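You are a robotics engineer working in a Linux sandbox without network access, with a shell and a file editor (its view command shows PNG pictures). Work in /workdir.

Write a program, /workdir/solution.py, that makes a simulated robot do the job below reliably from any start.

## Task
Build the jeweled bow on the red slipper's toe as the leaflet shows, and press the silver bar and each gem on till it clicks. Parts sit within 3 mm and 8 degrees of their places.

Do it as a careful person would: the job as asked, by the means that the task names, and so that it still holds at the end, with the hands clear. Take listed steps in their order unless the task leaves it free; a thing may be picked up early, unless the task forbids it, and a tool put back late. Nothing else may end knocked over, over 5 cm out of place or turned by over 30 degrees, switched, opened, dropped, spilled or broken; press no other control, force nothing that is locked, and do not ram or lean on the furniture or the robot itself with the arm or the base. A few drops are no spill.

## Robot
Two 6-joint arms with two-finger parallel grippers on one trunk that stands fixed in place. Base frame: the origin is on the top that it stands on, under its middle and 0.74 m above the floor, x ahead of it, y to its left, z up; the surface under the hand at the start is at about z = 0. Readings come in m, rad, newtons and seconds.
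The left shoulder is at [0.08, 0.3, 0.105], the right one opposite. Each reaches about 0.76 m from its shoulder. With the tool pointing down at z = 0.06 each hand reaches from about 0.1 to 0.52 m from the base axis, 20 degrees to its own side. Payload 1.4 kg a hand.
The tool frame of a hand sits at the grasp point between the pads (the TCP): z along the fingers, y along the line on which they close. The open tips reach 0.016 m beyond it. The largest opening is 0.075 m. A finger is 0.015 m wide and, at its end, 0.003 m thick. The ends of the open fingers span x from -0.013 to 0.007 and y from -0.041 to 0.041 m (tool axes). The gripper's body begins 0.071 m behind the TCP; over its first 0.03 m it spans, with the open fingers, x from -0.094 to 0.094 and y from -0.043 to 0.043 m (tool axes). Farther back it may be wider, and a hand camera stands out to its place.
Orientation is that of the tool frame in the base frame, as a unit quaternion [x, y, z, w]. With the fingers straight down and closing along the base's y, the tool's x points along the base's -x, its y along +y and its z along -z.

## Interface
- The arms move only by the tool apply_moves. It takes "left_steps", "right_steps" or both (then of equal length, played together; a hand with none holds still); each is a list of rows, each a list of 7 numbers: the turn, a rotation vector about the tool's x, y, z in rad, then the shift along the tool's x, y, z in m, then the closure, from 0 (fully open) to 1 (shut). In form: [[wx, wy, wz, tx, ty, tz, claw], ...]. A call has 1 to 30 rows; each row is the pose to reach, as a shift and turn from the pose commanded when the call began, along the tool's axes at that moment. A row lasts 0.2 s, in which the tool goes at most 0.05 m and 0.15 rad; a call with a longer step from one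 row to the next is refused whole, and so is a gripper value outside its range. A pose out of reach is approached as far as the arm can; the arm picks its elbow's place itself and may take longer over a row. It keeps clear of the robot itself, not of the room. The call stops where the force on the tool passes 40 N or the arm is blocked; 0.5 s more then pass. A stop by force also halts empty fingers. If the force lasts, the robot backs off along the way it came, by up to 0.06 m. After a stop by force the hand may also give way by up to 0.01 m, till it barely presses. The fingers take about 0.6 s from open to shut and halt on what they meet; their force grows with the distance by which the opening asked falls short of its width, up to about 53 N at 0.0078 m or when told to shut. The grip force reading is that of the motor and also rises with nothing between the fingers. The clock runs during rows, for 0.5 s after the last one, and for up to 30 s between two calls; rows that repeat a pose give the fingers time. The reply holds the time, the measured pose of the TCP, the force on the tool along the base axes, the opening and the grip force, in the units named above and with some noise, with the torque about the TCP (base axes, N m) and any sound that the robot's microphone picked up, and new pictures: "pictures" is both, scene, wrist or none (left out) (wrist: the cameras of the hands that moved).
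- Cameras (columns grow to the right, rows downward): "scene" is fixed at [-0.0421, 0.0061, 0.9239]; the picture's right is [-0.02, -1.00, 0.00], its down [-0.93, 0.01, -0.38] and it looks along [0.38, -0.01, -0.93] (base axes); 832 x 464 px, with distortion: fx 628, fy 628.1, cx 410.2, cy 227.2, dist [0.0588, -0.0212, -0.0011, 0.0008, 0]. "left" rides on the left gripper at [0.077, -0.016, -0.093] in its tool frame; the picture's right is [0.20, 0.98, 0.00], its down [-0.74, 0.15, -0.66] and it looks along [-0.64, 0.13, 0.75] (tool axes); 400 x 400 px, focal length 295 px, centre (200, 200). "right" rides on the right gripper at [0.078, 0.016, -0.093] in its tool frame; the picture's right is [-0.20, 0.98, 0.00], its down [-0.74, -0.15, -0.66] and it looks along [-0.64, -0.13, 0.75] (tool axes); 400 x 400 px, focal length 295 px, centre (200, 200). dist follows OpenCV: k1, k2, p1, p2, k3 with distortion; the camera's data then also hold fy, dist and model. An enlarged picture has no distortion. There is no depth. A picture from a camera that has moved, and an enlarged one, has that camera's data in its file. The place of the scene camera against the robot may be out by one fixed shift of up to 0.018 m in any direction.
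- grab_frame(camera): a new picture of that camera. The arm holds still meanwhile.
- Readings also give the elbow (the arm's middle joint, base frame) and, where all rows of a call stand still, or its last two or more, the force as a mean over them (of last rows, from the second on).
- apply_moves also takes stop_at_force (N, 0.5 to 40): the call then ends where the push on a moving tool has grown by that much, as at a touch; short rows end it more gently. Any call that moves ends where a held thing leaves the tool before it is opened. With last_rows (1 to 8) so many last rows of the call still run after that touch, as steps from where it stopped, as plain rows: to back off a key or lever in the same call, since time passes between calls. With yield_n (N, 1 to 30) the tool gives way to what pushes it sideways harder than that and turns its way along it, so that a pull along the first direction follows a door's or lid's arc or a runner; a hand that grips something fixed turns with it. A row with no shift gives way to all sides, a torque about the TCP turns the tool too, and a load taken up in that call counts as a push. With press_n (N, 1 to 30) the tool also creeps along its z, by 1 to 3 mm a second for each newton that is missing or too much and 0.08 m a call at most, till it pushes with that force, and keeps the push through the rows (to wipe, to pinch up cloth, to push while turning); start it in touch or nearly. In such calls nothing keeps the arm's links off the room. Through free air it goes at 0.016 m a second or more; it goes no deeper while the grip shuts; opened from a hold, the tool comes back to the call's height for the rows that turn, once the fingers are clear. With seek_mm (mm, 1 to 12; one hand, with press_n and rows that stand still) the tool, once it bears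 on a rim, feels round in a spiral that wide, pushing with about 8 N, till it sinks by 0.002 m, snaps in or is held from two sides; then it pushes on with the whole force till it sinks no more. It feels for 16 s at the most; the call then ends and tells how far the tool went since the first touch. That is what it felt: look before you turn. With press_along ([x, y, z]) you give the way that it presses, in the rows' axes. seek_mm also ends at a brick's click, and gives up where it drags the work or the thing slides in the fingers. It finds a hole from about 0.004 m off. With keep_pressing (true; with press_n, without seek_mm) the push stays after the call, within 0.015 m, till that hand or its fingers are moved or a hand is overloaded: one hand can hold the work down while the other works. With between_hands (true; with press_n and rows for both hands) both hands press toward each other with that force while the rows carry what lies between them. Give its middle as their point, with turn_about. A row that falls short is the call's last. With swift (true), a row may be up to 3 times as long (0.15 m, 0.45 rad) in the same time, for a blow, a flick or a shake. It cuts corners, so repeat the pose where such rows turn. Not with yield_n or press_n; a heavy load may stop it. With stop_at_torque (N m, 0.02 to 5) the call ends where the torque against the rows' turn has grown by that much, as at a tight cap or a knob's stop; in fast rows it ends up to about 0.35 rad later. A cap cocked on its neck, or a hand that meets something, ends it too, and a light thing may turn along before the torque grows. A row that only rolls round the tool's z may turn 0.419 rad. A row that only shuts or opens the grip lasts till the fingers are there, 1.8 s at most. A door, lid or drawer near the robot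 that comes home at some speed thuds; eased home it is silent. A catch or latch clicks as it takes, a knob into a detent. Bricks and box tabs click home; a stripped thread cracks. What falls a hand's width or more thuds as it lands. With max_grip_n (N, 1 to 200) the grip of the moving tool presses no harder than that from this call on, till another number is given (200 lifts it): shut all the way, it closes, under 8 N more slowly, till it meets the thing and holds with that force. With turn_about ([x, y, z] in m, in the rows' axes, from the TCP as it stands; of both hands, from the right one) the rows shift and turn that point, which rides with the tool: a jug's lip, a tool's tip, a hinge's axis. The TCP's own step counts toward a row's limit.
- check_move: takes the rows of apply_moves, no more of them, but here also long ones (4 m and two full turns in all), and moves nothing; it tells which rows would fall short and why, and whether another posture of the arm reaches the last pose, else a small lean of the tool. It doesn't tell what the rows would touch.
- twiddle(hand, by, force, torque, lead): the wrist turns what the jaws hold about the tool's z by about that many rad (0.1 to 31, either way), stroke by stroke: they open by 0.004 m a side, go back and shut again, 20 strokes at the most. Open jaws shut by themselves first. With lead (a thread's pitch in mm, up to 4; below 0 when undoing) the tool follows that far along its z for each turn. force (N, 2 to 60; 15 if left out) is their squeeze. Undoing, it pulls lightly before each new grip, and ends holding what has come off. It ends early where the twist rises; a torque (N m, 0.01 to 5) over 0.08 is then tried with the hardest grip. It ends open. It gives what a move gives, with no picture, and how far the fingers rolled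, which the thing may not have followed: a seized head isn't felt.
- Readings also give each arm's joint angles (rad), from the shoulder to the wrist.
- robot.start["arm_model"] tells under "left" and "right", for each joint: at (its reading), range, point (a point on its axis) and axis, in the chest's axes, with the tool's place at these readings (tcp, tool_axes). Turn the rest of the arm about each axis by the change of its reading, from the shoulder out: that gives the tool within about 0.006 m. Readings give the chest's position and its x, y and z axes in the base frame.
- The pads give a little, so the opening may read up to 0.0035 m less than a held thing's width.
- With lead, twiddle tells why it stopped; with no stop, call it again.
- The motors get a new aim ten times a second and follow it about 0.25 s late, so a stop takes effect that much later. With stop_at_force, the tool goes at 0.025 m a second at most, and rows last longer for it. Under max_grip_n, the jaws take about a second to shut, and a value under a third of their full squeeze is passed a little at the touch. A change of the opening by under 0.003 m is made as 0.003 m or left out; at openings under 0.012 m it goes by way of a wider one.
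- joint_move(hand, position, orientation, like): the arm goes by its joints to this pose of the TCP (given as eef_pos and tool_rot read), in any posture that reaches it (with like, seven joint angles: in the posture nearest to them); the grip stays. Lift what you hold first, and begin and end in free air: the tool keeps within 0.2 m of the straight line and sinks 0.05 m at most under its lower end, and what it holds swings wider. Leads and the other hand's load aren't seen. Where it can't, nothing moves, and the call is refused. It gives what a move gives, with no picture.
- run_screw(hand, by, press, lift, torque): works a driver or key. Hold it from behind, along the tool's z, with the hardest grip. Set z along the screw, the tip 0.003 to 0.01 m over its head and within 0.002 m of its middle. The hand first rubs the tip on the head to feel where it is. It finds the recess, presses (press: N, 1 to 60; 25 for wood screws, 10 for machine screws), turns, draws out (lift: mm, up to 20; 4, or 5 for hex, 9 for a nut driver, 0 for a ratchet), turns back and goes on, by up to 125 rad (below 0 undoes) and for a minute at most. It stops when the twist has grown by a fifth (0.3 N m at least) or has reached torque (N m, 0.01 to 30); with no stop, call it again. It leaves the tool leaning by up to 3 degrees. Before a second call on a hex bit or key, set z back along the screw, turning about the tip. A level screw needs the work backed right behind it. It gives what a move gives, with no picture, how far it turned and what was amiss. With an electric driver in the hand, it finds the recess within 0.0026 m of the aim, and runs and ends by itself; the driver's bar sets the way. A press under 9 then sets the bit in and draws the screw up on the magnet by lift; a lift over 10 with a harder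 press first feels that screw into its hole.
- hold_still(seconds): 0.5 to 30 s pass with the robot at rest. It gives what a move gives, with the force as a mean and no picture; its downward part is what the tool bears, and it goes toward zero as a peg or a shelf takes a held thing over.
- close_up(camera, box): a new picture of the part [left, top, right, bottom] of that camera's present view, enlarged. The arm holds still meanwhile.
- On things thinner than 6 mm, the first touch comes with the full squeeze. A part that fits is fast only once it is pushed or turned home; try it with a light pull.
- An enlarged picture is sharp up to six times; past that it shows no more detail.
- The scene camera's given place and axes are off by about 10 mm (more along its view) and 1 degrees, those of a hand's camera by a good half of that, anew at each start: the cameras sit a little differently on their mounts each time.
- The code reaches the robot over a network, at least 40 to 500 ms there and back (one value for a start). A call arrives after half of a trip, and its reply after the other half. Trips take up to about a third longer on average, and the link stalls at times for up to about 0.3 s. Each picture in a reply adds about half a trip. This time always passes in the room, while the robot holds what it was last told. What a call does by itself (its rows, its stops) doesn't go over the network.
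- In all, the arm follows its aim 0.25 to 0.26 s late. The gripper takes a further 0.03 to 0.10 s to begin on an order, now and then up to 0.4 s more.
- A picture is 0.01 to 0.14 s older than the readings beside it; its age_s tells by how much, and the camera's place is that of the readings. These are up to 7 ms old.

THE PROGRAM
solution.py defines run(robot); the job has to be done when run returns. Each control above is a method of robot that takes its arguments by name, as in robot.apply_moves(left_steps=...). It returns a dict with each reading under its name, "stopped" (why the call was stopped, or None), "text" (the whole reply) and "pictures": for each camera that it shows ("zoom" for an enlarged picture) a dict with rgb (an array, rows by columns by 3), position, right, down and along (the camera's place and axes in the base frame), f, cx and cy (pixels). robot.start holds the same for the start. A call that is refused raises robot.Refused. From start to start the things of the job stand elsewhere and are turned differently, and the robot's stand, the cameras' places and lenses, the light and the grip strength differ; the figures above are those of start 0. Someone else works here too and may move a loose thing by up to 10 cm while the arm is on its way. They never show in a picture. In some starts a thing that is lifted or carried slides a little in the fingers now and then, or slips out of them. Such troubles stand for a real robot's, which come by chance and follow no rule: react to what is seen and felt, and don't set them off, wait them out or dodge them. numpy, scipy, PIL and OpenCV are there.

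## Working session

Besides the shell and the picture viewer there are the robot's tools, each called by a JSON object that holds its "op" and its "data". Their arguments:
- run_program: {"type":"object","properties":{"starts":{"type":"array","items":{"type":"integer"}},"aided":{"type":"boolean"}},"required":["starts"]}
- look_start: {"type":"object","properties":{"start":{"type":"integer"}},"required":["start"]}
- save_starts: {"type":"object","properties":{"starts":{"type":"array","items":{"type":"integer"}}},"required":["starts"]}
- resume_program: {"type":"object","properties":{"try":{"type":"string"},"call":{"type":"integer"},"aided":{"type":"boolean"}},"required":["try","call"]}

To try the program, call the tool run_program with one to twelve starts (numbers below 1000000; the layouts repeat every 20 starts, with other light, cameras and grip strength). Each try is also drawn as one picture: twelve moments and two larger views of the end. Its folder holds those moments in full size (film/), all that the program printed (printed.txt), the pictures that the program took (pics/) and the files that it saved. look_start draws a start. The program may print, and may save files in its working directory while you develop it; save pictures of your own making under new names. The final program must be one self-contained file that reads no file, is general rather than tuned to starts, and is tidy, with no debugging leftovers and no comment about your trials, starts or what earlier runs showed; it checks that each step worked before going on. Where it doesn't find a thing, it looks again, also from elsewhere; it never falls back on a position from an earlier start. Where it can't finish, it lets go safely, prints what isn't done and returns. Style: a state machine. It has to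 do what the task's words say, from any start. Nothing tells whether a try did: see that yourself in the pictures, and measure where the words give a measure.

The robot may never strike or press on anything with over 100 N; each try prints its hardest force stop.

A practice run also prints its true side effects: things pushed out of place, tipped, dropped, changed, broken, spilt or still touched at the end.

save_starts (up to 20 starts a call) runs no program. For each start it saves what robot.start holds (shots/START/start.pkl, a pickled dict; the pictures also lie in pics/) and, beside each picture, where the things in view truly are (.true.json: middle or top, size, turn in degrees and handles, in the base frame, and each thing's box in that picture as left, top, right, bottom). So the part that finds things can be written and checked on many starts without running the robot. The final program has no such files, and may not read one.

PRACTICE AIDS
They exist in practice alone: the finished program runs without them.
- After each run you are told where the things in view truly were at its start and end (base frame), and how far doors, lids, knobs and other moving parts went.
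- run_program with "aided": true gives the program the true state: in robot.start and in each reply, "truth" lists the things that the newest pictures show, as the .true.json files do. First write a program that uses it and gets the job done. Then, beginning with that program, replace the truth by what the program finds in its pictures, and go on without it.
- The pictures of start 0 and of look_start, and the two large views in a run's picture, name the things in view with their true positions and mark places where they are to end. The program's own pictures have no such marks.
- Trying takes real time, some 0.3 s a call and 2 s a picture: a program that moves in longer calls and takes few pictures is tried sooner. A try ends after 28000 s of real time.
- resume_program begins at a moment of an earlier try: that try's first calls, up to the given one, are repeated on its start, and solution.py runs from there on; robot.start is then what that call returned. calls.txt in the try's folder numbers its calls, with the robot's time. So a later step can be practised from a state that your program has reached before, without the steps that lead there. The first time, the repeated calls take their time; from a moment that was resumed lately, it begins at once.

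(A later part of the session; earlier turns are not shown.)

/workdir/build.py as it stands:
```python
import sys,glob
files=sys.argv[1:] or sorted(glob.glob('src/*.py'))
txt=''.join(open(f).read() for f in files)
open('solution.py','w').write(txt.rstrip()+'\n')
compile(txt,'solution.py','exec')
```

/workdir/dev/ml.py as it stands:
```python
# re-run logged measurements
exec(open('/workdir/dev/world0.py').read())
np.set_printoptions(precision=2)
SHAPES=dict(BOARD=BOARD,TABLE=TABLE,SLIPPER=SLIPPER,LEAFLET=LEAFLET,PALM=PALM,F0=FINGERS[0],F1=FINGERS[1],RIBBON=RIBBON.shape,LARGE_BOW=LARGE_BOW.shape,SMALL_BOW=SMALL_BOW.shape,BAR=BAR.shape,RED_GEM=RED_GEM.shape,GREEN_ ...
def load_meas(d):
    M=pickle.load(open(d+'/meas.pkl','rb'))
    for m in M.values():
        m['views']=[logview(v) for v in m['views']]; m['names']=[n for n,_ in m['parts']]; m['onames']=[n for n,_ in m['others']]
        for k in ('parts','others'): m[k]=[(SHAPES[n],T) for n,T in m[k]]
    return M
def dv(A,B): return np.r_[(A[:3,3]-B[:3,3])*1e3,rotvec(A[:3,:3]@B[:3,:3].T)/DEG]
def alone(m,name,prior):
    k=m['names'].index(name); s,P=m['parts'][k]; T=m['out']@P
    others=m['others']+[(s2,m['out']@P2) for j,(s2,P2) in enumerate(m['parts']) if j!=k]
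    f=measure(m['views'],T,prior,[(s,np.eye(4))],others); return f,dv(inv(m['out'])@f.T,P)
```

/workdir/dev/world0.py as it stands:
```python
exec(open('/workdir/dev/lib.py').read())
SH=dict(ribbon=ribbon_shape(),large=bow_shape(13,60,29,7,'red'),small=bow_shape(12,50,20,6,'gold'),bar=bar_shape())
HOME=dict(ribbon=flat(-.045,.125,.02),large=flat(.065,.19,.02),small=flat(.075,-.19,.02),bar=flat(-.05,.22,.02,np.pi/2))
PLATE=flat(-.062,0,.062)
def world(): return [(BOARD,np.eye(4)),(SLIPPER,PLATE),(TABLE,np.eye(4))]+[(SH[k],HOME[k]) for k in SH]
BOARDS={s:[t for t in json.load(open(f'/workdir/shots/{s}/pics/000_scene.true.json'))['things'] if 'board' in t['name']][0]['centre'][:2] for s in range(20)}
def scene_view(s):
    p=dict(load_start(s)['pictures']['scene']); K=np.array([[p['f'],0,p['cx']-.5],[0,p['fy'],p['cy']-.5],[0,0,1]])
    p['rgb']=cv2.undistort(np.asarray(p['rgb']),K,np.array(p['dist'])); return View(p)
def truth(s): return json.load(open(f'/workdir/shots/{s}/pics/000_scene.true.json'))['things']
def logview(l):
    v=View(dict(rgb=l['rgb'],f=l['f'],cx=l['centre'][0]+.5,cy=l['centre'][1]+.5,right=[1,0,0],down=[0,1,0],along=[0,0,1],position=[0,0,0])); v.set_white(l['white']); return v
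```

```bash
cd /workdir && cat src/j_job.py
```

```text
# ---------------------------------------------------------------- the job

RINGS = (0.0007, 0.0015, 0.0023, 0.0031)
ATTEMPTS = 3
SETBACKS = 10


class Job:
    """The state machine. Each state is a method that returns the next state."""

    def __init__(self, robot):
        self.robot, self.world, self.arms = robot, World(), []
        self.step = self.setbacks = self.attempt = self.ring = 0
        self.thing = self.plan = self.origin = self.scene = None
        self.lookouts, self.blanks = None, []

    def run(self):
        state = self.survey
        while state:
            try:
                state = state()
            except (Trouble, self.robot.Refused) as trouble:
                print(f"Setback: {trouble}")
                self.setbacks += 1
                state = None if state == self.finish else self.recover if self.setbacks <= SETBACKS else self.finish
        for kind, _, _ in STEPS[self.step:]:
            print(f"Not done: the {kind.name} is not fitted")

    # ----- looking about

    def overview(self, corners=None):
        """A picture of the scene camera: all of it, or the part that shows these points."""
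        size = self.robot.start["pictures"]["scene"]["rgb"].shape[1::-1]
        box = [0, 0, *size]
        if corners is not None:
            uv = np.clip(self.scene.project(carry(self.scene.board, corners)), 0, size)
            box = [int(v) for v in (*uv.min(0), *uv.max(0))]
        view = View(self.robot.close_up(camera="scene", box=box)["pictures"]["zoom"])
        if corners is not None:
            view.set_white(self.scene.white)
        return view

    def notice(self, view, T, hand=(), searching=False):
        """Takes note of the loose things in a picture that are lost or only roughly known."""
        world = self.world
        for kind in (RED_GEM, GREEN_GEM, BLUE_GEM):
            vague = [t for t in world.things if t.kind is kind and not t.sure and not t.seated]
            for X in spot_gems(view, T, world, kind, vague, searching) if vague else []:
                near = [t for t in vague if t.T is not None and np.linalg.norm(t.middle() - X) < 0.025]
                lost = [t for t in vague if t.T is None and not self.blank(X)]
                for gem in (near + lost)[:1]:
                    gem.guess(frame(None, X - kind.shape.middle))
                    vague.remove(gem)
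        for thing in world.things:
            if thing.T is None and not thing.kind.gem:
                found = [P for P in spot_parts(view, T, world, thing, hand) if not self.blank(P[:3, 3])]
                thing.guess(found[0] if found else None)

    def blank(self, X):
        return any(np.linalg.norm((X - spot)[:2]) < 0.012 for spot in self.blanks)

    def use(self, arm):
        """Gets the other arm out of the way; an arm that is used for the first time finds its bearings."""
        arm.other.park()
        if arm.ready:
            return
        arm.find_fingers()
        side, seen, last = np.sign(arm.foot()[1]), 0, None
        for x, y in [(-0.06, 0.1), (-0.04, -0.1), (-0.06, 0.2), (0.04, 0.22), (-0.1, 0.26), (0.04, 0.1)]:
            X = np.array([x, y * side, 0.015])
            found = vantage(arm, X, 0.26, last) if seen < 2 else None
            if found:
                seen += arm.look(arm.travel(found[1], 0.05, pictures="wrist")).located
                last = unit(X - arm.camera()[:3, 3])
        if not seen:
            raise Trouble(f"the {arm.side} camera does not show the board")
        arm.ready = True

    def watch(self, X, distance, unlike=None, thing=None):
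        """Brings the handier camera to the point X and takes a picture."""
        found = {arm: vantage(arm, X, distance, unlike, thing) for arm in self.arms}
        cost = {arm: v[0] + 6 * np.linalg.norm(X - arm.foot()) + 2 * (not arm.ready) for arm, v in found.items() if v}
        if not cost:
            raise Trouble("no camera gets near enough")
        arm = min(cost, key=cost.get)
        self.use(arm)
        pose = (vantage(arm, X, distance, unlike, thing) or found[arm])[1]
        return arm, arm.look(arm.travel(pose, 0.05, pictures="wrist"), [thing])

    def size_up(self, arm, view):
        """Measures the thing whose turn it is; tells whether it is in view."""
        found = (see_gem if self.thing.kind.gem else see_part)(arm, view, self.thing)
        self.thing.sure = found
        if found:
            self.notice(view, inv(arm.camera()), arm.hand())
        return found

    def find_grip(self, arm, near):
        """Measures how the held thing sits, allowing more if it seems to have slid."""
        fit = see_held(arm, near, (0.7, 2, 0.7), (1.0, 0.3, 0.7))
        if fit.share < 0.75:
            slid = see_held(arm, near, (1.5, 8, 1.5), (3, 0.4, 3))
            fit = slid if slid.share > fit.share + 0.15 else fit
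        if fit.share < 0.4:
            raise Trouble(f"the {arm.held.kind.name} is not in the hand as it should be")
        arm.grip = fit.T

    def find_stack(self, arm, near):
        """Measures where the slipper stands; tells whether enough of it is in view."""
        top = crown(self.world)
        bows = [t for t in self.world.things if t.seated and t.kind in (LARGE_BOW, SMALL_BOW) and t not in top]
        for things, turn, shift, merit in ((top, 0.8, 1.5, 0.6), (top + bows, 0.8, 1.5, 0.5), (top + bows, 3, 5, 0.5)):
            fit = see_stack(arm, near, things, turn, shift)
            if fit.merit > merit:
                self.world.move_stack(fit.T)
                return True
        return False

    def stack_picture(self, arm, view):
        X = grid([-0.03, 0.015], [-0.05, 0.05], [0, 0.025]) * (1 if crown(self.world) else 0.5)
        return arm.close_up(view, carry(inv(arm.camera()) @ self.world.plate, X), 1.1)

    def goal(self, above):
        """The hand's pose that puts the held thing so far above its seat."""
        return lifted(self.world.seat(self.step) @ self.plan.turn @ inv(self.plan.arm.grip), above)

    def offset(self):
        """Where the held thing is, from its seat."""
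        return (self.plan.arm.pose() @ self.plan.arm.grip - self.world.seat(self.step))[:3, 3]

    def way(self):
        """The direction to press in: down, and inward near the bar's ends so that the slipper stays upright."""
        return unit(self.world.plate[:3, :3] @ [0, -STEPS[self.step][1] / 250, -1])

    # ----- states

    def survey(self):
        """Finds the board, the leaflet and the gems, and draws the arms back."""
        world, view = self.world, self.overview()
        fit = find_board(view, [(BOARD, np.eye(4))] + world.stack() + world.loose())
        if fit.share < 0.4:
            raise Trouble("the board is not in view")
        self.scene, view.board, board = view, fit.T, view.pose @ fit.T
        world.base = inv(flat(*board[:2, 3], 0, yaw_of(board)))
        world.leaflet = find_leaflet(view, fit.T, world.fixed() + world.stack() + world.loose()).T
        left, right = self.arms = [Arm(self.robot, side, world) for side in ("left", "right")]
        left.other, right.other = right, left
        for arm in self.arms:
            arm.white = view.white
            arm.go(arm.sweep([arm.aimed(), arm.rest]))
        self.notice(self.overview(grid([-0.2, 0.2], [-0.36, 0.36], [0])), self.scene.board)
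        return self.inspect

    def inspect(self):
        """Measures where the slipper stands."""
        last = None
        for _ in range(3):
            arm, view = self.watch(self.world.plate[:3, 3], 0.17, last)
            if self.find_stack(arm, self.stack_picture(arm, view)):
                return self.choose
            last = unit(self.world.plate[:3, 3] - arm.camera()[:3, 3])
        raise Trouble("the slipper is not in view")

    def choose(self):
        if self.step == len(STEPS):
            return self.finish
        kind = STEPS[self.step][0]
        known = [t for t in self.world.things if t.kind is kind and not t.seated and t.T is not None]
        if not known:
            return self.search
        self.thing = self.thing if self.thing in known else known[0]
        return self.think if self.thing.sure or not (kind.gem or self.setbacks) else self.locate

    def search(self):
        """Takes one more picture in search of a lost part: first from above, then by the hands' cameras."""
        if self.lookouts is None:
            spots = grid([-0.17, -0.06, 0.06], np.arange(-0.36, 0.37, 0.12), [0.012])
            last = np.zeros(3) if self.origin is None else self.origin[:3, 3]
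            self.lookouts = list(spots[np.argsort(-np.linalg.norm(spots - last, axis=1))])
            for arm in self.arms:
                arm.park()
            self.notice(self.overview(grid([-0.26, 0.2], [-0.44, 0.44], [0])), self.scene.board, searching=True)
        elif self.lookouts:
            X = self.lookouts.pop()
            if any(vantage(arm, X, 0.24) for arm in self.arms):
                arm, view = self.watch(X, 0.24)
                self.notice(view, inv(arm.camera()), arm.hand(), searching=True)
        else:
            print(f"The {STEPS[self.step][0].name} is nowhere to be seen")
            return self.finish
        return self.choose

    def locate(self):
        """Measures the part from near by; if it does not plainly lie level, from more than one side."""
        thing, last, found = self.thing, None, False
        self.origin, distance = thing.T, 0.17 if thing.kind.gem else 0.2
        for _ in range(3):
            if not any(vantage(arm, thing.middle(), distance) for arm in self.arms):
                break
            arm, view = self.watch(thing.middle(), distance, last, thing)
            before, second, last = thing.T, last is not None, unit(thing.middle() - arm.camera()[:3, 3])
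            if not self.size_up(arm, view):
                thing.T = before
            found |= thing.sure
            if thing.sure and thing.plain and (second or thing.level) or second and not found:
                break
        if not found:
            self.blanks.append(thing.middle())
            thing.guess(None)
            return self.choose
        self.lookouts, self.blanks, thing.sure = None, [], True
        return self.think

    def think(self):
        self.plan = plan_move(self.world, self.arms, self.thing, self.world.seat(self.step))
        self.use(self.plan.arm)
        return self.approach

    def approach(self):
        """Goes over the part and makes sure that it still lies as planned."""
        thing, arm, grasp, before = self.thing, self.plan.arm, self.plan.grasp, self.thing.T
        thing.tried.append((arm.side, before @ grasp.T))
        view = arm.look(arm.travel(lifted(before @ grasp.T, HOVER), grasp.opening, pictures="wrist"), [thing])
        if not self.size_up(arm, view):
            thing.T = before
            raise Trouble(f"the {thing.kind.name} is not where it was")
        thing.T = min((thing.T @ turn for turn in thing.kind.symmetries), key=lambda T: apart(before, T)[1])
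        moved, turned = apart(before @ grasp.T, thing.T @ grasp.T)
        if moved > 0.005 or turned > 17 * DEG or self.plan.rest is None and not thing.level:
            self.setbacks += 0.5
            return self.think if self.setbacks <= SETBACKS else self.finish
        return self.pick

    def pick(self):
        thing, arm, grasp = self.thing, self.plan.arm, self.plan.grasp
        goal = thing.T @ grasp.T
        arm.settle(goal, touching=not thing.kind.gem)
        if thing.kind.gem and np.abs(arm.pose() - goal)[:3, 3].max() > 0.0009:
            arm.settle(goal, touching=True)
        arm.set_fingers(0)
        if abs(arm.width + 0.0013 - grasp.width) > 0.0025:
            raise Trouble(f"the hand did not get the {thing.kind.name}")
        slip = unstep(inv(arm.pose()) @ goal) * [0, 1, 0, 1, 0, 1]
        arm.held, arm.grip, self.origin, self.attempt = thing, step(slip) @ inv(grasp.T), thing.T, 0
        thing.guess(None)
        arm.line(lifted(goal, HOVER))
        return self.bring if self.plan.rest is None else self.set_down

    def set_down(self):
        """Puts the held part down, to take it anew."""
        thing, arm, rest = self.thing, self.plan.arm, self.plan.rest
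        view = arm.look(arm.travel(lifted(rest @ inv(arm.grip), HOVER), pictures="wrist"))
        fit = see_held(arm, framed(arm, view, thing), (1, 4, 1), (1.5, 0.3, 1.5))
        goal, arm.grip = rest @ inv(arm.grip), fit.T if fit.share > 0.5 else arm.grip
        lowest = lambda T: carry(T, thing.shape.points)[:, 2].min()
        arm.settle(lifted(goal, lowest(rest) - lowest(goal @ arm.grip) - 0.001), touching=True)
        arm.set_fingers(self.plan.grasp.opening)
        thing.guess(arm.pose() @ arm.grip)
        arm.held = None
        arm.line(lifted(goal, HOVER))
        self.setbacks += 0.5
        return self.locate if self.setbacks <= SETBACKS else self.finish

    def bring(self):
        self.plan.arm.travel(self.goal(self.thing.kind.depth + 0.022))
        return self.align

    def align(self):
        """Measures part and seat in one view, and brings the one just over the other."""
        thing, arm, kind = self.thing, self.plan.arm, self.thing.kind
        view = arm.look(arm.settle(self.goal(kind.depth + 0.007), pictures="wrist"))
        near = framed(arm, view, thing)
        self.find_grip(arm, near)
        if kind.clicks:
            self.find_stack(arm, self.stack_picture(arm, view) if kind.gem else near)
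        for _ in range(2):
            arm.settle(self.goal(kind.depth + 0.002))
            if np.linalg.norm(self.offset()[:2]) < 0.001:
                break
        self.ring, arm.clicked = 0, False
        return self.insert

    def insert(self):
        """Feels for the pins or the socket with a light touch, in ever wider rings."""
        arm, kind = self.plan.arm, self.thing.kind
        arm.feel(self.goal(kind.depth), arm.grip[:3, 3], RINGS[self.ring])
        self.ring += 1
        sunk, last = kind.depth - self.offset()[2], self.ring == len(RINGS)
        if kind.clicks and (kind.gem or last or sunk > 0.0012) and sunk > -0.003:
            return self.press
        if not kind.clicks and sunk > 0.002:
            return self.lower
        return self.retry if last or sunk < -0.003 else self.insert

    def lower(self):
        """Slides the part down the pins."""
        self.world.move_stack(shifted(self.world.plate, self.offset() * [0.6, 0.6, 0]))
        self.plan.arm.settle(self.goal(-0.001), touching=True)
        return self.release if self.offset()[2] < 0.004 else self.retry

    def press(self):
        arm, kind = self.plan.arm, self.thing.kind
        arm.press(arm.grip[:3, 3], self.way(), kind.pushes)
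        if arm.clicked:
            return self.release
        if kind.gem:
            return self.examine
        return self.insert if self.ring < len(RINGS) else self.retry

    def examine(self):
        """Looks whether a gem that did not click is in its socket, so that it may be let go and tamped."""
        arm = self.plan.arm
        view = arm.look()
        self.find_grip(arm, framed(arm, view, self.thing))
        self.find_stack(arm, self.stack_picture(arm, view))
        upright = tilt_of(arm.pose() @ arm.grip) < 5 * DEG
        if upright and np.linalg.norm(self.offset()[:2]) < 0.0013 and self.offset()[2] < 0.003:
            return self.release
        return self.insert if self.ring < 2 else self.retry

    def retry(self):
        arm, kind = self.plan.arm, self.thing.kind
        arm.line(lifted(arm.pose(), kind.depth + 0.012 - self.offset()[2]), pace=0.004)
        self.attempt += 1
        if self.attempt == ATTEMPTS:
            raise Trouble(f"the {kind.name} does not go into its seat")
        return self.align

    def release(self):
        thing, arm = self.thing, self.plan.arm
        arm.set_fingers(self.plan.grasp.width + 0.008)
        thing.T, arm.held = self.world.seat(self.step) @ self.plan.turn, None
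        arm.line(self.goal(thing.kind.depth + 0.022))
        return self.advance if arm.clicked else self.check

    def check(self):
        """Looks whether a part that was let go without a click lies in its seat."""
        thing, arm, seat = self.thing, self.plan.arm, self.thing.T
        view = arm.look(arm.settle(self.goal(thing.kind.depth + 0.025), opening=0.06, pictures="wrist"))
        near = self.stack_picture(arm, view)
        if thing.kind.clicks:
            thing.T = lifted(seat, 0.001)
            self.find_stack(arm, near)
            fit = see_thing(arm, near, thing, 2, (1, 1, 0.5))
            if fit.merit > 0.4 and np.linalg.norm((fit.T - self.world.seat(self.step))[:2, 3]) < 0.002:
                return self.tamp
        else:
            thing.seated = True
            thing.seated = self.find_stack(arm, near)
            if thing.seated:
                return self.advance
        thing.guess(lifted(seat, thing.kind.depth / 2))
        raise Trouble(f"the {thing.kind.name} does not lie in its seat")

    def tamp(self):
        """Presses a part that lies in its seat from above, with the shut fingertips."""
        thing, arm = self.thing, self.plan.arm
        goal, tip = tamping(arm, thing, self.world.seat(self.step))
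        arm.look(arm.travel(lifted(goal, 0.02), 0, pictures="wrist"))
        arm.settle(lifted(goal, 0.006))
        arm.settle(lifted(goal, -0.001), pace=0.002, touching=True)
        arm.press(tip, self.way(), BAR.pushes)
        arm.line(lifted(goal, 0.025))
        if not arm.clicked:
            raise Trouble(f"the {thing.kind.name} does not click")
        return self.advance

    def advance(self):
        self.thing.T, self.thing.seated = self.world.seat(self.step) @ self.plan.turn, True
        self.step, self.setbacks, self.thing = self.step + 1, 0, None
        return self.choose

    def recover(self):
        """Gets the hands clear after a setback, and has the part put down or looked for anew."""
        if not self.arms:
            return self.survey
        thing, world = self.thing, self.world
        for arm in self.arms:
            if arm.held:
                arm.set_fingers(0)
            if arm.held and arm.width < self.plan.grasp.width / 2:
                T = arm.pose() @ arm.grip
                thing.guess(flat(*T[:2, 3], world.floor(T[:3, 3], world.scene())[0], yaw_of(T)))
                arm.held = None
                if self.plan.rest is None and np.linalg.norm(self.offset()[:2]) < 0.004:
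                    thing.T, arm.clicked = world.seat(self.step) @ self.plan.turn, False
                    arm.line(self.goal(thing.kind.depth + 0.022))
                    return self.check
            elif not arm.held and arm.width > 0.004 > arm.opening:
                arm.set_fingers(min(arm.width + 0.01, OPENING))
            if arm.clearance([arm.q])[0] < 0.008:
                arm.line(lifted(arm.pose(), HOVER))
            if arm.held:
                self.plan = plan_shift(world, [arm], thing, {arm: [(0, self.plan.grasp)]}, [arm])
                return self.set_down
        if thing:
            thing.sure = False
        return self.choose

    def finish(self):
        """Puts down anything still held and draws the hands back."""
        for arm in self.arms:
            if arm.held:
                self.plan.rest = self.origin
                self.set_down()
            arm.park()


def run(robot):
    Job(robot).run()
```

```bash
cd /workdir && cat dev/hook.py dev/replay.py dev/t8.py dev/t14.py dev/ed.py tr.sh dev/tru.py
```

```text
# ---- dev hooks
import pickle, time, sys, traceback
from PIL import Image
np.set_printoptions(precision=2,suppress=True,linewidth=200)
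LOG=[]; COUNT=[0]; OUT=open('trace.txt','w'); JOB=[None]; TRUTH={}; NCALL=[0]; NOW=[0]; NPIC=[0]
def say(*a):
    print(*a,file=OUT,flush=True)
def pose(x,y,z,yaw=0,lean=0,roll=0):
    return flat(x,y,z,yaw*DEG)@frame(DOWN)@step([roll*DEG,lean*DEG,0,0,0,0])
def vec(T):
    x=unstep(T); return np.r_[x[3:]*1e3,x[:3]/DEG]
def dv(A,B):
    return np.r_[(A[:3,3]-B[:3,3])*1e3,rotvec(A[:3,:3]@B[:3,:3].T)/DEG]
def save():
    pickle.dump(LOG,open('log.pkl','wb')); pickle.dump(MEAS,open('meas.pkl','wb')); pickle.dump(SIGHTS,open('sights.pkl','wb'))
def overlay(fit,tag):
    ims=[]
    for l in fit.outlines:
        im=cv2.resize(np.clip(l.view.rgb,0,255).astype(np.uint8),None,fx=1.5,fy=1.5,interpolation=cv2.INTER_CUBIC)
        for p,g in zip(l.edge-l.n*l.miss[:,None],l.good): cv2.circle(im,tuple(np.round((p+.5)*1.5-.5).astype(int)),1,(0,255,0) if g else (255,0,255),-1)
        ims.append(im)
    COUNT[0]+=1; keep_measure(tag)
    if not ims: ims=[np.clip(LAST[1][0][0].rgb,0,255).astype(np.uint8)]
    Image.fromarray(np.hstack(ims)).save('o%03d_%s.jpg'%(COUNT[0],tag),quality=85)
    return COUNT[0]
_measure=measure
LAST=[None]
def measure(*a,**k):
    f=_measure(*a,**k); LAST[0]=f; LAST[1:]=[a,k,f.T.copy()]; return f
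NAMES={id(v):k for k,v in dict(BOARD=BOARD,TABLE=TABLE,SLIPPER=SLIPPER,LEAFLET=LEAFLET,PALM=PALM,F0=FINGERS[0],F1=FINGERS[1],RIBBON=RIBBON.shape,LARGE_BOW=LARGE_BOW.shape,SMALL_BOW=SMALL_BOW.shape,BAR=BAR.shape,RED_GEM=RED_GEM.shape,GREEN_GEM=GREEN_GEM.shape,BLUE_GEM=BLUE_GEM.shape).items()}
MEAS={}; SIGHTS=[]
def keep_measure(tag):
    a,k,out=LAST[1:]; nm=lambda L:[(NAMES[id(s)],T) for s,T in L]
    MEAS[COUNT[0]]=dict(tag=tag,views=[dict(rgb=v.rgb.astype(np.uint8),f=v.f,centre=v.centre,white=v.white) for v in a[0]],T=a[1],prior=a[2],parts=nm(a[3]),others=nm(a[4]) if len(a)>4 else [],k=k,out=out,
        cams={x.side:x.camera() for x in JOB[0].arms},things=[(t.T,t.sure,t.seated) for t in JOB[0].world.things],plate=JOB[0].world.plate,leaflet=JOB[0].world.leaflet)
_look=Arm.look
def look(self,*a,**k):
    before=self.pose(); v=_look(self,*a,**k); f=LAST[0]; after=self.pose()
    say('   look o%03d %s %.2f %d'%(overlay(f,'look'),self.side,f.share,f.points),'moved',dv(after,before),'' if v.located else 'NOT LOCATED')
    return v
Arm.look=look
_see_thing=see_thing
_hunt_part=hunt_part; HUNT=[0]
def hunt_part(*a):
    HUNT[0]=1; t=time.process_time(); f=_hunt_part(*a); HUNT[0]=0; say('   hunt %.2f %d'%(f.share,f.points),vec(f.T),'%.1fs'%(time.process_time()-t)); return f
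def see_thing(arm,view,thing,*a,**k):
    f=_see_thing(arm,view,thing,*a,**k)
    if HUNT[0]: return f
    say('   thing o%03d %s %.2f %d'%(overlay(f,'thing'),thing.kind.name,f.share,f.points),'moved',dv(f.T,thing.T),'at',carry(f.T,thing.shape.middle)*1e3,'tilt %.0f yaw %.0f'%(tilt_of(f.T)/DEG,yaw_of(f.T)/DEG)); return f
_see_held=see_held
def see_held(arm,*a,**k):
    f=_see_held(arm,*a,**k); say('   held o%03d %.2f %d'%(overlay(f,'held'),f.share,f.points),'moved',dv(f.T,arm.grip),'at',f.T[:3,3]*1e3); return f
_see_stack=see_stack
def see_stack(arm,*a,**k):
    f=_see_stack(arm,*a,**k); say('   stack o%03d %.2f %d'%(overlay(f,'stack'),f.share,f.points),'plate',vec(f.T)[[0,1,5]]); return f
_gem_pose=gem_pose
def gem_pose(world,gem,sights):
    SIGHTS.append(dict(n=NCALL[0],kind=gem.kind.name,T=gem.T,sights=[(dict(f=s.view.f,centre=s.view.centre,rgb=s.view.rgb.astype(np.uint8),white=s.view.white),s.T,s.reach) for s in sights[-1:]]))
    T,miss,lead=_gem_pose(world,gem,sights); say('   gem_pose',gem.kind.name,len(sights),'mid',carry(T,gem.shape.middle)*1e3,'tilt %.0f'%(tilt_of(T)/DEG),'az %.0f'%(np.arctan2(T[1,2],T[0,2])/DEG),'miss %.2f lead %.2f'%(miss,lead)); return T,miss,lead
_plan_move=plan_move
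def plan_move(world,arms,thing,seat):
    t=time.process_time(); p=_plan_move(world,arms,thing,seat); T=thing.T@p.grasp.T
    say('   plan %s cost %.1f'%(p.arm.side,p.cost),'tool x',T[:3,0],'z',T[:3,2],'open %.0f'%(p.grasp.opening*1e3),'seat x %s'%(seat@p.turn@p.grasp.T)[:3,0] if p.rest is None else 'rest %s tilt %.0f'%(p.rest[:3,3]*1e3,tilt_of(p.rest)/DEG),'%.1fs'%(time.process_time()-t)); return p
def _wrap_move(name):
    f=getattr(Arm,name)
    def g(self,T,*a,**k):
        r=f(self,T,*a,**k); say('   %s #%d %s to'%(name,NCALL[0],self.side[0]),T[:3,3]*1e3,'off',dv(self.pose(),T),'F',self.force,'w %.1f'%(self.width*1e3),r['stopped'] or ''); return r
    setattr(Arm,name,g)
for _n in ('travel','line','settle'): _wrap_move(_n)
_play=Arm.play; PRESSING=[None]
def play(self,*a,**k):
    r=_play(self,*a,**k)
    if PRESSING[0] is not None: say('     push #%d'%NCALL[0],dv(self.pose(),PRESSING[0]),'F',self.force,'w %.1f'%(self.width*1e3),r['stopped'] or '',r.get('heard') or '')
    elif r.get('heard') or r['stopped']: say('   #%d HEARD'%NCALL[0],r.get('heard'),'STOPPED',r['stopped'],'w %.1f'%(self.width*1e3))
    return r
Arm.play=play
_press=Arm.press
def press(self,*a):
    PRESSING[0]=self.pose()
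    try: return _press(self,*a)
    finally: PRESSING[0]=None
Arm.press=press
_feel=Arm.feel
def feel(self,T,X,r):
    _feel(self,T,X,r); say('   feel #%d r %.1f'%(NCALL[0],r*1e3),dv(self.pose(),T),'F',self.force)
Arm.feel=feel
_notice=Job.notice
def notice(self,*a,**k):
    before=[t.T is None for t in self.world.things]; _notice(self,*a,**k)
    for t,b in zip(self.world.things,before):
        if b and t.T is not None: say('   noticed',t.kind.name,t.middle()*1e3)
Job.notice=notice
class Spy:
    def __init__(self,robot): self._r=robot; self.start=robot.start; self.Refused=robot.Refused
    def __getattr__(self,name):
        f=getattr(self._r,name)
        def g(**k):
            NCALL[0]+=1
            r=f(**k); e=dict(call=name,args=k,n=NCALL[0],reply={a:b for a,b in r.items() if a!='pictures'})
            J=JOB[0]; NOW[0]=r.get('t',NOW[0]); NPIC[0]+=len(r.get('pictures') or {})
            if J and J.arms: e['aim']={a.side:a.aim for a in J.arms}
            LOG.append(e)
            if r.get('pictures'): e['pictures']={c:dict(p,rgb=cv2.imencode('.png',np.asarray(p['rgb'],np.uint8)[...,::-1],[cv2.IMWRITE_PNG_COMPRESSION,1])[1].tobytes()) for c,p in r['pictures'].items()}
            if 'short' in r.get('text',''): say('   #%d SHORT'%NCALL[0],[l for l in r['text'].split('\n') if 'short' in l])
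            return r
        return g
def _wrap_state(name):
    f=getattr(Job,name)
    def g(self,*a,**k):
        if name not in('choose','advance'): say('%s step %d #%d t %.0f'%(name.upper(),self.step,NCALL[0],NOW[0]))
        try: return f(self,*a,**k)
        except Exception as e:
            say('  !!',repr(e))
            if not isinstance(e,Trouble): say(traceback.format_exc())
            raise
    g.__name__=name
    setattr(Job,name,g)
for _n in 'survey inspect choose search locate think approach pick set_down bring align insert lower press examine retry release check tamp advance recover finish'.split():
    if hasattr(Job,_n): _wrap_state(_n)
def run(robot):
    J=JOB[0]=Job(Spy(robot)); t0=time.time(); pickle.dump(dict(robot.start),open('start.pkl','wb'))
    try: J.run()
    finally:
        for t in J.world.things: say(t.kind.name,t.seated,None if t.T is None else t.middle()*1e3)
        say('END step',J.step,'calls',NCALL[0],'pics',NPIC[0],'t',NOW[0],'cpu %.0f'%time.process_time(),'real %.0f'%(time.time()-t0)); save()
# replay a logged run offline with the present sources:  from replay import *; J=replay(dir, upto)
import pickle,glob,json,os,sys,re
import numpy as np
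from PIL import Image
class Stop(BaseException): pass
class Fake:
    class Refused(Exception): pass
    def __init__(s,d,upto):
        s.log=pickle.load(open(d+'/log.pkl','rb')); s.n=0; s.upto=upto
        st=d+'/start.pkl' if os.path.exists(d+'/start.pkl') else '/workdir/shots/%s/start.pkl'%d.split('start')[-1]
        s.start=pickle.load(open(st,'rb'))
        s.pics=[f for f in sorted(glob.glob(d+'/pics/*.png')) if not os.path.basename(f).startswith('000')]
    def __getattr__(s,name):
        def g(**k):
            if s.n>=min(s.upto,len(s.log)): raise Stop()
            e=s.log[s.n]; s.n+=1
            if e['call']!=name: print('DIVERGED at',s.n,e['call'],name); raise Stop()
            r=dict(e['reply']); a=e['args']
            if 'pictures' in e: r['pictures']={c:dict(p,rgb=np.array(Image.open(__import__('io').BytesIO(p['rgb'])))) for c,p in e['pictures'].items()}
            elif name in('close_up','grab_frame') or a.get('pictures'):
                f=s.pics.pop(0); p=json.load(open(f[:-3]+'json')); p['rgb']=np.array(Image.open(f).convert('RGB'))
                r['pictures']={os.path.basename(f)[4:-4]:p}
            return r
        return g
def load(hook=True,src='src'):
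    os.makedirs('/tmp/rp',exist_ok=True); os.chdir('/tmp/rp')
    for f in glob.glob('/tmp/rp/o*.jpg'): os.remove(f)
    G={}
    for f in sorted(glob.glob('/workdir/'+src+'/*.py'))+['/workdir/dev/hook.py']*hook: exec(compile(open(f).read(),f,'exec'),G)
    return G
def replay(d,upto,G,stop_on_trouble=False,states=None):
    d=os.path.join('/workdir',d); r=Fake(d,upto); J=G['Job'](G['Spy'](r) if 'Spy' in G else r)
    if 'JOB' in G: G['JOB'][0]=J
    if stop_on_trouble:
        def rec(): raise Stop()
        J.recover=rec
    try: J.run()
    except Stop: pass
    return J
# offline planner test
exec(open('/workdir/dev/world0.py').read())
import time
class R0:
    def __init__(s,st): s.start=st
def make(s):
    st=load_start(s); w=World(); b=BOARDS[s]; w.base=inv(flat(b[0],b[1]))
    tr=truth(s); lf=[t for t in tr if 'leaflet' in t['name']]
    if lf: lf=lf[0]; w.leaflet=flat(lf['centre'][0]-b[0],lf['centre'][1]-b[1],0,(lf['yaw']+90)*DEG)@flat(-.0965,0)
    L,R=Arm(R0(st),'left',w),Arm(R0(st),'right',w); L.other,R.other=R,L
    w.things=w.things[:4]
    for a in (L,R):
        a.q=a.rest; a.ready=True
    for t in tr:
        if 'gem' in t['name']:
            kind=RED_GEM if 'square' in t['name'] else GREEN_GEM if max(t['size'])>.0135 else BLUE_GEM
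            p=np.array(t['centre'])-[b[0],b[1],0]
            g=Thing(kind,frame(rot(UP*t['yaw']*DEG)@rot([t['tilt']*DEG,0,0]))); g.T=shifted(g.T,p-g.middle()); rest_on_floor(w,g); w.things.append(g)
    return w,L,R
if __name__=='__main__':
  np.set_printoptions(precision=2)
  for s in map(int,sys.argv[1:]):
    w,L,R=make(s); print('layout',s,BOARDS[s])
    for k,(kind,_,_) in enumerate(STEPS):
        left=[t for t in w.things if t.kind is kind and not t.seated]
        if not left: print('  missing',kind.name); continue
        th=left[0]; out='  %-10s (%4.0f %4.0f t%3.0f)'%(kind.name,*th.middle()[:2]*1e3,tilt_of(th.T)/DEG)
        v=[vantage(a,th.middle(),.17,None,th) for a in (L,R)]; out+=' v'+''.join('-' if x is None else 'LR'[i] for i,x in enumerate(v))
        for n in range(5):
            t=time.time()
            try: p=plan_move(w,[L,R],th,w.seat(k))
            except Trouble as e: out+=' !! %s'%e; break
            T=th.T@p.grasp.T
            out+=' | %s c%.1f lean%.0f %.1fs'%(p.arm.side[0],p.cost,np.arccos(-T[2,2])/DEG,time.time()-t)
            if p.rest is None: break
            th.T=p.rest; tl=tilt_of(th.T)/DEG; out+=' ->(%.0f %.0f t%.0f)'%(*th.middle()[:2]*1e3,tl)
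            new=0 if tl<36 else 90 if tl<140 else 180
            if kind.gem and tl>.1:
                ax=unit(np.cross(UP,th.T[:3,2])); m=th.middle(); th.T=frame(rot(ax*(new-tl)*DEG)@th.T[:3,:3]); th.T=shifted(th.T,m-th.middle()); th.T=shifted(th.T,UP*(w.floor(m)[0]-carry(th.T,th.shape.points)[:,2].min()))
        print(out); th.T=w.seat(k)@(p.turn if p.turn is not None else np.eye(4)); th.seated=True
# gem_pose on logged sights, against the truth
import sys,os,time
exec(open('/workdir/dev/ml.py').read())
DBG=[]
KINDS={k.name:k for k in (RED_GEM,GREEN_GEM,BLUE_GEM)}
def truths(d):
    L=pickle.load(open(d+'/log.pkl','rb')); st=pickle.load(open(d+'/start.pkl','rb')) if os.path.exists(d+'/start.pkl') else {}
    allt=[st.get('truth',[])]+[e['reply'].get('truth') or [] for e in L]
    b=[t for T in allt for t in T if 'board' in t['name']][0]['centre']
    return allt,np.array([b[0],b[1],0])
def cases(d):
    TR,b=truths(d); done=set()
    for s in pickle.load(open(d+'/sights.pkl','rb')):
        if s['n'] in done: continue
        done.add(s['n'])
        g=Thing(KINDS[s['kind']],s['T']); S=[(logview(v),T,r) for v,T,r in s['sights']]
        c=[t for k in (0,1) for t in TR[s['n']-k] if 'gem' in t['name']]
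        if c:
            t=min(c,key=lambda t:np.linalg.norm(np.array(t['centre'])-b-g.middle())); yield s['n'],g,S,np.array(t['centre'])-b,t
if __name__=='__main__':
  w=World(); w.things=[]; w.leaflet=flat(.17,0)
  for d in sys.argv[1:]:
    for n,g,S,X,t in cases(d):
        e=unit(inv(S[-1][1])[:3,3]-g.middle()); t0=time.time(); s=gem_sight(S[-1][0],S[-1][1],w,g)
        if not s: print(n,'no sight'); continue
        T,miss,lead=gem_pose(w,g,[s])
        print(n,g.kind.name[:3],'v%2.0f'%(np.arccos(e[2])/DEG),'true',t.get('tilt'),'est %.0f %.2f'%(tilt_of(T)/DEG,miss),'lead %.2f'%lead,len(s.points),((carry(T,g.shape.middle)-X)*1e3).round(1),'<<<<' if abs(tilt_of(T)/DEG-t['tilt'])>10 else '')
  print(time.time()-t0)
def sub(p,a,b,cnt=1):
    p='/workdir/'+p; s=open(p).read(); assert a in s,(p,a); open(p,'w').write(s.replace(a,b,cnt))
def cut(p,a,b,new):
    p='/workdir/'+p; s=open(p).read(); i=s.index(a); j=s.index(b,i) if b else len(s); open(p,'w').write(s[:i]+new+s[j:])
#!/bin/bash
# tr.sh rundir fromcall tocall [keep-regex]
awk -v a=$2 -v b=$3 '/^[A-Z_]+ step/{match($0,/#[0-9]+/); n=substr($0,RSTART+1,RLENGTH-1)+0} n>=a&&n<=b' $1/trace.txt | grep -v -E "^   (${4:-travel|line|look})" | sed -e 's/  */ /g; s/\[ /[/g; s/ \]/]/g; s/ step / /; s/ t [0-9]*$//' | sed -E 's/([0-9]\.[0-9])[0-9]([] ])/\1\2/g' | cut -c1-150
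# tru.py run a b : truth of things near the stack when it changes
import sys,pickle,numpy as np
d,a,b=sys.argv[1],int(sys.argv[2]),int(sys.argv[3]); pat=sys.argv[4] if len(sys.argv)>4 else 'gem|bar|slipper'
import re
L=pickle.load(open(d+'/log.pkl','rb')); B=[t for e in L for t in e['reply'].get('truth') or [] if 'board' in t['name']][0]['centre']; last={}
for e in L[a-1:b]:
    out=[]
    for t in e['reply'].get('truth') or []:
        c=np.round((np.array(t['centre'])-[B[0],B[1],0])*1e3).astype(int)
        if re.search(pat,t['name']) and (c[2]>40 or len(sys.argv)>5):
            out.append('%s%d(%d %d %d y%.0f t%d)'%(t['name'][:3],t['size'][0]*1e3,*c,t['yaw'],t['tilt']))
    new=[o for o in out if o not in last]
    if out: last=set(out)
    if new: print(e['n'],' '.join(new),e['reply'].get('heard') or '')
```

```bash
cd /workdir && (timeout 500 python3 dev/t8.py 0 4 9 12 2>&1 | tail -60) ; timeout 200 python3 dev/t14.py runs/018_start4 2>&1 | tail -30
```

```text
/workdir/dev/t8.py:34: RuntimeWarning: invalid value encountered in arccos
  out+=' | %s c%.1f lean%.0f %.1fs'%(p.arm.side[0],p.cost,np.arccos(-T[2,2])/DEG,time.time()-t)
layout 0 [0.36, 0.01]
  ribbon     ( -65  125 t  0) vLR | l c2.0 lean0 0.1s
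  large bow  (  65  190 t  0) vLR | l c2.7 lean0 0.1s
  small bow  (  75 -190 t  0) vLR | r c3.0 lean10 0.1s
  silver bar ( -50  220 t  0) vL- | l c2.7 lean0 0.1s
  red gem    (   1  -71 t  0) v-R | l c0.7 lean10 0.2s
  green gem  (-135 -282 t  0) v-R | r c0.7 lean10 0.3s
  green gem  ( -93 -169 t  0) vLR | r c0.7 lean10 1.2s
  blue gem   ( 117 -262 t  0) vLR | r c0.7 lean10 0.3s
  blue gem   ( 111   65 t  0) vLR | l c0.7 lean10 0.3s
layout 4 [0.36, 0.31]
  ribbon     ( -65  125 t  0) vL- | l c1.4 lean0 0.1s
  large bow  (  65  190 t  0) vL- | l c2.0 lean0 0.1s
  small bow  (  75 -190 t  0) vLR | l c2.0 lean0 0.2s
  silver bar ( -50  220 t  0) vL- | l c2.0 lean0 0.1s
  red gem    ( 136 -164 t180) vLR | l c26.6 lean40 0.4s ->(-30 -175 t105) | l c2.3 lean40 0.6s ->(-30 -175 t15) | l c0.0 leannan 0.1s
  green gem  (-129 -180 t  0) vLR | l c2.4 lean10 0.3s
  green gem  (   3 -274 t  0) vLR | l c0.0 lean0 0.6s
  blue gem   (  61 -266 t  0) vLR | l c0.0 lean0 0.3s
  blue gem   (  44   80 t  0) vL- | l c0.0 lean0 0.5s
layout 9 [0.36, 0.26]
  ribbon     ( -65  125 t  0) vL- | l c1.4 lean0 0.1s
  large bow  (  65  190 t  0) vL- | l c2.0 lean0 0.2s
  small bow  (  75 -190 t  0) vLR | l c2.5 lean0 0.1s
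  silver bar ( -50  220 t  0) vL- | l c2.0 lean0 0.1s
  red gem    ( -19 -103 t  0) vLR | l c0.0 lean0 0.2s
  green gem  ( -68 -272 t  0) vLR | l c0.0 lean0 0.6s
  green gem  ( -75  -87 t  0) vLR | l c0.0 lean0 0.5s
  blue gem   (   9   87 t  0) vL- | l c0.0 lean0 0.7s
  missing blue gem
layout 12 [0.31, 0.31]
  ribbon     ( -65  125 t  0) vL- | l c1.4 lean0 0.1s
  large bow  (  65  190 t  0) vL- | l c2.0 lean0 0.1s
  small bow  (  75 -190 t  0) vLR | l c2.0 lean0 0.2s
  silver bar ( -50  220 t  0) vL- | l c2.0 lean0 0.1s
  red gem    (  52  -99 t  0) vLR | l c0.0 lean0 0.1s
  green gem  ( -91 -176 t  0) vLR | l c0.0 lean0 0.7s
  green gem  (-131 -235 t  0) vLR | l c0.1 lean0 0.4s
  blue gem   ( -95 -266 t 90) vLR | l c21.7 lean15 0.7s ->(-70 -215 t95) | l c1.9 lean40 1.0s ->(-70 -235 t10) | l c0.0 leannan 0.4s
  blue gem   (   2 -127 t  0) vLR | l c0.0 lean0 0.6s
140 red v 8 true 180 est 180 0.23 lead 0.13 120 [ 0.5 -0.3  0.1] 
151 red v33 true 90 est 90 0.23 lead 0.99 120 [-0.5 -0.4 -0.1] 
153 red v33 true 90 est 90 0.17 lead 1.31 120 [-0.2 -0.4 -0.1] 
155 red v31 true 90 est 90 0.15 lead 1.02 120 [-0.3 -0.6 -0.1] 
165 red v33 true 90 est 90 0.23 lead 0.90 120 [ 0.6 -0.1 -0.1] 
167 red v34 true 90 est 90 0.30 lead 1.36 120 [ 0.4 -0.3 -0.1] 
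169 red v65 true 90 est 90 0.28 lead 0.79 120 [ 1.1  0.3 -0.1] 
180 red v32 true 0 est 0 0.28 lead 0.43 120 [ 0.2 -1.   0.1] 
182 red v31 true 0 est 0 0.20 lead 0.47 120 [ 0.5 -0.7  0.1] 
198 gre v33 true 0 est 0 0.59 lead 0.21 120 [-0.  -0.6  0.3] 
200 gre v33 true 0 est 0 0.22 lead 0.46 120 [ 0.5 -0.1  0.3] 
203 gre v23 true 0 est 0 0.68 lead 0.13 120 [-0.1 -0.4  0.3] 
287 gre v32 true 0 est 0 0.19 lead 0.54 120 [ 0.3  0.2 -0.1] 
289 gre v32 true 0 est 0 0.22 lead 0.49 120 [ 0.1  0.4 -0.1] 
354 blu v33 true 0 est 0 0.26 lead 0.34 120 [-0.1 -0.2 -0.1] 
356 blu v31 true 0 est 0 0.20 lead 0.33 120 [ 0.2 -0.1 -0.1] 
412 blu v37 true 92 est 90 0.25 lead 0.70 120 [ 0.2  1.1 -0.1] 
414 blu v32 true 92 est 90 1.06 lead 0.22 120 [-1.1  2.1 -0.1] 
416 blu v65 true 92 est 90 0.71 lead 0.37 120 [ 0.9  1.3 -0.1] 
422 blu v33 true 90 est 90 0.35 lead 0.46 120 [ 0.9  1.1 -0.1] 
424 blu v33 true 90 est 90 0.28 lead 0.75 120 [ 0.5  1.5 -0.1] 
426 blu v32 true 90 est 90 0.31 lead 0.70 120 [ 0.4  1.4 -0.1] 
436 blu v32 true 90 est 90 0.21 lead 0.74 120 [0.2 0.2 0.2] 
438 blu v33 true 90 est 90 0.34 lead 0.54 120 [0.6 0.3 0.2] 
440 blu v65 true 90 est 90 0.21 lead 0.70 120 [0.6 0.4 0.2] 
451 blu v32 true 0 est 0 0.21 lead 0.50 120 [0.9 0.9 0.1] 
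453 blu v31 true 0 est 0 0.24 lead 0.51 120 [0.7 0.6 0.1] 
471 blu v30 true 0 est 0 0.27 lead 0.35 120 [-0.1 -0.  -0.1] 
473 blu v32 true 0 est 0 0.23 lead 0.51 120 [ 0.1  0.1 -0.1] 
0.15397858619689941
```

```bash
cd /workdir && nproc && (timeout 550 python3 dev/t8.py 1 2 3 5 6 7 8 10 11 13 14 15 16 17 18 19 2>&1 | grep -E "layout|!!|->|missing| r c|c[4-9]\." | cut -c1-170); python3 build.py src/*.py dev/hook.py
```

```text
2
layout 1 [0.36, 0.16]
  small bow  (  75 -190 t  0) vLR | l c5.4 lean20 0.1s
  blue gem   (-128 -197 t 90) vLR | l c26.5 lean15 0.8s ->(-70 -135 t95) | l c3.4 lean40 0.9s ->(-70 -135 t10) | l c0.0 leannan 0.4s
  blue gem   (  16 -126 t 90) vLR | r c21.9 lean15 0.7s ->(-70 -235 t95) | r c2.1 lean40 1.0s ->(-70 -235 t10) | l c0.0 leannan 0.4s
layout 2 [0.36, 0.21]
  blue gem   (-127 -229 t 90) vLR | l c24.7 lean15 0.7s ->(-70 -155 t95) | l c2.3 lean40 0.9s ->(-70 -155 t10) | l c0.0 lean0 0.4s
  missing blue gem
layout 3 [0.26, 0.31]
layout 5 [0.31, 0.21]
  missing blue gem
layout 6 [0.31, 0.06]
  small bow  (  75 -190 t  0) vLR | r c3.0 lean10 0.1s
  green gem  (  33 -256 t  0) vLR | r c0.7 lean10 0.8s
  blue gem   (-128 -120 t 90) vLR | r c23.0 lean15 0.9s ->(-30 -175 t95) | r c2.4 lean40 1.0s ->(-30 -175 t15) | l c0.1 leannan 0.4s
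layout 7 [0.36, 0.21]
  blue gem   (  35 -325 t 90) vLR | l c21.2 lean15 0.8s ->(-70 -155 t95) | l c2.8 lean40 1.1s ->(-70 -155 t15) | l c0.0 leannan 0.4s
layout 8 [0.26, 0.31]
  red gem    ( 147 -189 t180) vLR | l c25.5 lean40 0.4s ->(-30 -155 t105) | l c21.2 lean0 0.5s ->(-30 -155 t95) | l c6.2 lean30 0.5s ->(-30 -155 t25) | l c0.6 leannan 0.1
layout 10 [0.36, 0.21]
layout 11 [0.31, 0.31]
layout 13 [0.36, 0.21]
  green gem  (  42 -339 t  0) vLR | l c6.2 lean30 0.3s
  blue gem   ( 151  -87 t143) vLR | r c38.3 lean37 1.0s ->(-70 -195 t140) | r c23.5 lean40 2.3s ->(-70 -195 t100) | l c2.8 lean40 1.2s ->(-70 -155 t15) | l c0.0 leannan 0
layout 14 [0.36, 0.26]
layout 15 [0.31, 0.31]
  red gem    ( 148  -59 t180) vLR | l c57.3 lean20 0.3s ->(-30 -135 t125) | l c21.2 lean0 0.5s ->(-30 -135 t95) | l c4.2 lean40 0.4s ->(-30 -135 t15) | l c0.0 leannan 0.1
  blue gem   ( 141  171 t180) vL- | l c24.6 lean40 0.9s ->(-70 -215 t105) | l c2.4 lean40 1.0s ->(-70 -235 t15) | l c0.0 leannan 0.4s
layout 16 [0.26, 0.26]
layout 17 [0.36, 0.31]
  blue gem   (  13 -302 t 92) vLR | l c20.8 lean15 0.6s ->(-50 -155 t95) | l c2.4 lean40 0.8s ->(-50 -155 t15) | l c0.0 leannan 0.3s
layout 18 [0.31, 0.16]
  missing red gem
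layout 19 [0.36, 0.21]
```

{"op": "run_program", "data": {"starts": [12,0], "aided": true}}

```text
start 12: the program ran to its end; ended at 487 s after 197 calls; force stops 0; side effects: none; picture: runs/019_start12/film.png
truly, at the start (base frame, m): ribbon tail piece middle [0.245, 0.435, 0.023], turned -90.0 degrees; large bow middle [0.375, 0.5, 0.024], turned -90.0 degrees; small bow middle [0.385, 0.12, 0.023], turned -90.0 degrees; setting bar middle [0.26, 0.53, 0.024], turned 0.0 degrees; square gem middle [0.362, 0.211, 0.018], turned -93.0 degrees; round gem middle [0.219, 0.134, 0.021], turned 55.0 degrees; round gem middle [0.179, 0.075, 0.006], turned -68.0 degrees; round gem middle [0.215, 0.044, 0.018], turned 5.0 degrees; round gem middle [0.312, 0.183, 0.021], turned 132.0 degrees; flat glitter slipper middle [0.31, 0.31, 0.048], turned -90.0 degrees; bow work board middle [0.31, 0.31, 0.014], turned -90.0 degrees; bow leaflet middle [0.559, 0.264, 0.133], turned -87.0 degrees
truly, at the end (base frame, m): ribbon tail piece middle [0.226, 0.314, 0.064], turned -94.0 degrees; large bow middle [0.246, 0.312, 0.07], turned -93.0 degrees; small bow middle [0.246, 0.312, 0.077], turned -93.0 degrees; setting bar middle [0.246, 0.312, 0.085], turned -94.0 degrees; square gem middle [0.246, 0.312, 0.092], turned -4.0 degrees; round gem middle [0.245, 0.292, 0.092], turned 101.0 degrees; round gem middle [0.247, 0.331, 0.092], turned -170.0 degrees; round gem middle [0.243, 0.275, 0.092], turned 132.0 degrees; round gem middle [0.248, 0.349, 0.092], turned 132.0 degrees; flat glitter slipper middle [0.308, 0.31, 0.048], turned -91.0 degrees; bow work board middle [0.31, 0.31, 0.014], turned -90.0 degrees; bow leaflet middle [0.559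, 0.264, 0.133], turned -87.0 degrees

start 0: the program ran to its end; ended at 419 s after 182 calls; force stops 0; side effects: none; picture: runs/019_start0/film.png
truly, at the start (base frame, m): ribbon tail piece middle [0.295, 0.135, 0.023], turned -90.0 degrees; large bow middle [0.425, 0.2, 0.024], turned -90.0 degrees; small bow middle [0.435, -0.18, 0.023], turned -90.0 degrees; setting bar middle [0.31, 0.23, 0.024], turned 0.0 degrees; square gem middle [0.361, -0.061, 0.018], turned 27.0 degrees; round gem middle [0.225, -0.272, 0.006], turned -150.0 degrees; round gem middle [0.267, -0.159, 0.021], turned 159.0 degrees; round gem middle [0.477, -0.252, 0.018], turned -75.0 degrees; round gem middle [0.471, 0.075, 0.018], turned 159.0 degrees; bow leaflet middle [0.614, 0.104, 0.133], turned -86.0 degrees; flat glitter slipper middle [0.36, 0.01, 0.048], turned -90.0 degrees; bow work board middle [0.36, 0.01, 0.014], turned -90.0 degrees
truly, at the end (base frame, m): ribbon tail piece middle [0.277, 0.01, 0.064], turned -90.0 degrees; large bow middle [0.297, 0.01, 0.07], turned 90.0 degrees; small bow middle [0.297, 0.01, 0.077], turned -90.0 degrees; setting bar middle [0.297, 0.01, 0.085], turned -91.0 degrees; square gem middle [0.297, 0.01, 0.092], turned -1.0 degrees; round gem middle [0.297, 0.029, 0.092], turned -106.0 degrees; round gem middle [0.297, -0.01, 0.092], turned -165.0 degrees; round gem middle [0.296, -0.027, 0.092], turned -45.0 degrees; round gem middle [0.297, 0.047, 0.092], turned -15.0 degrees; flat glitter slipper middle [0.359, 0.01, 0.048], turned -90.0 degrees; bow work board middle [0.36, 0.01, 0.014], turned -90.0 degrees; bow leaflet middle [0.614, 0.104, 0.133], turned -86.0 degrees
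```

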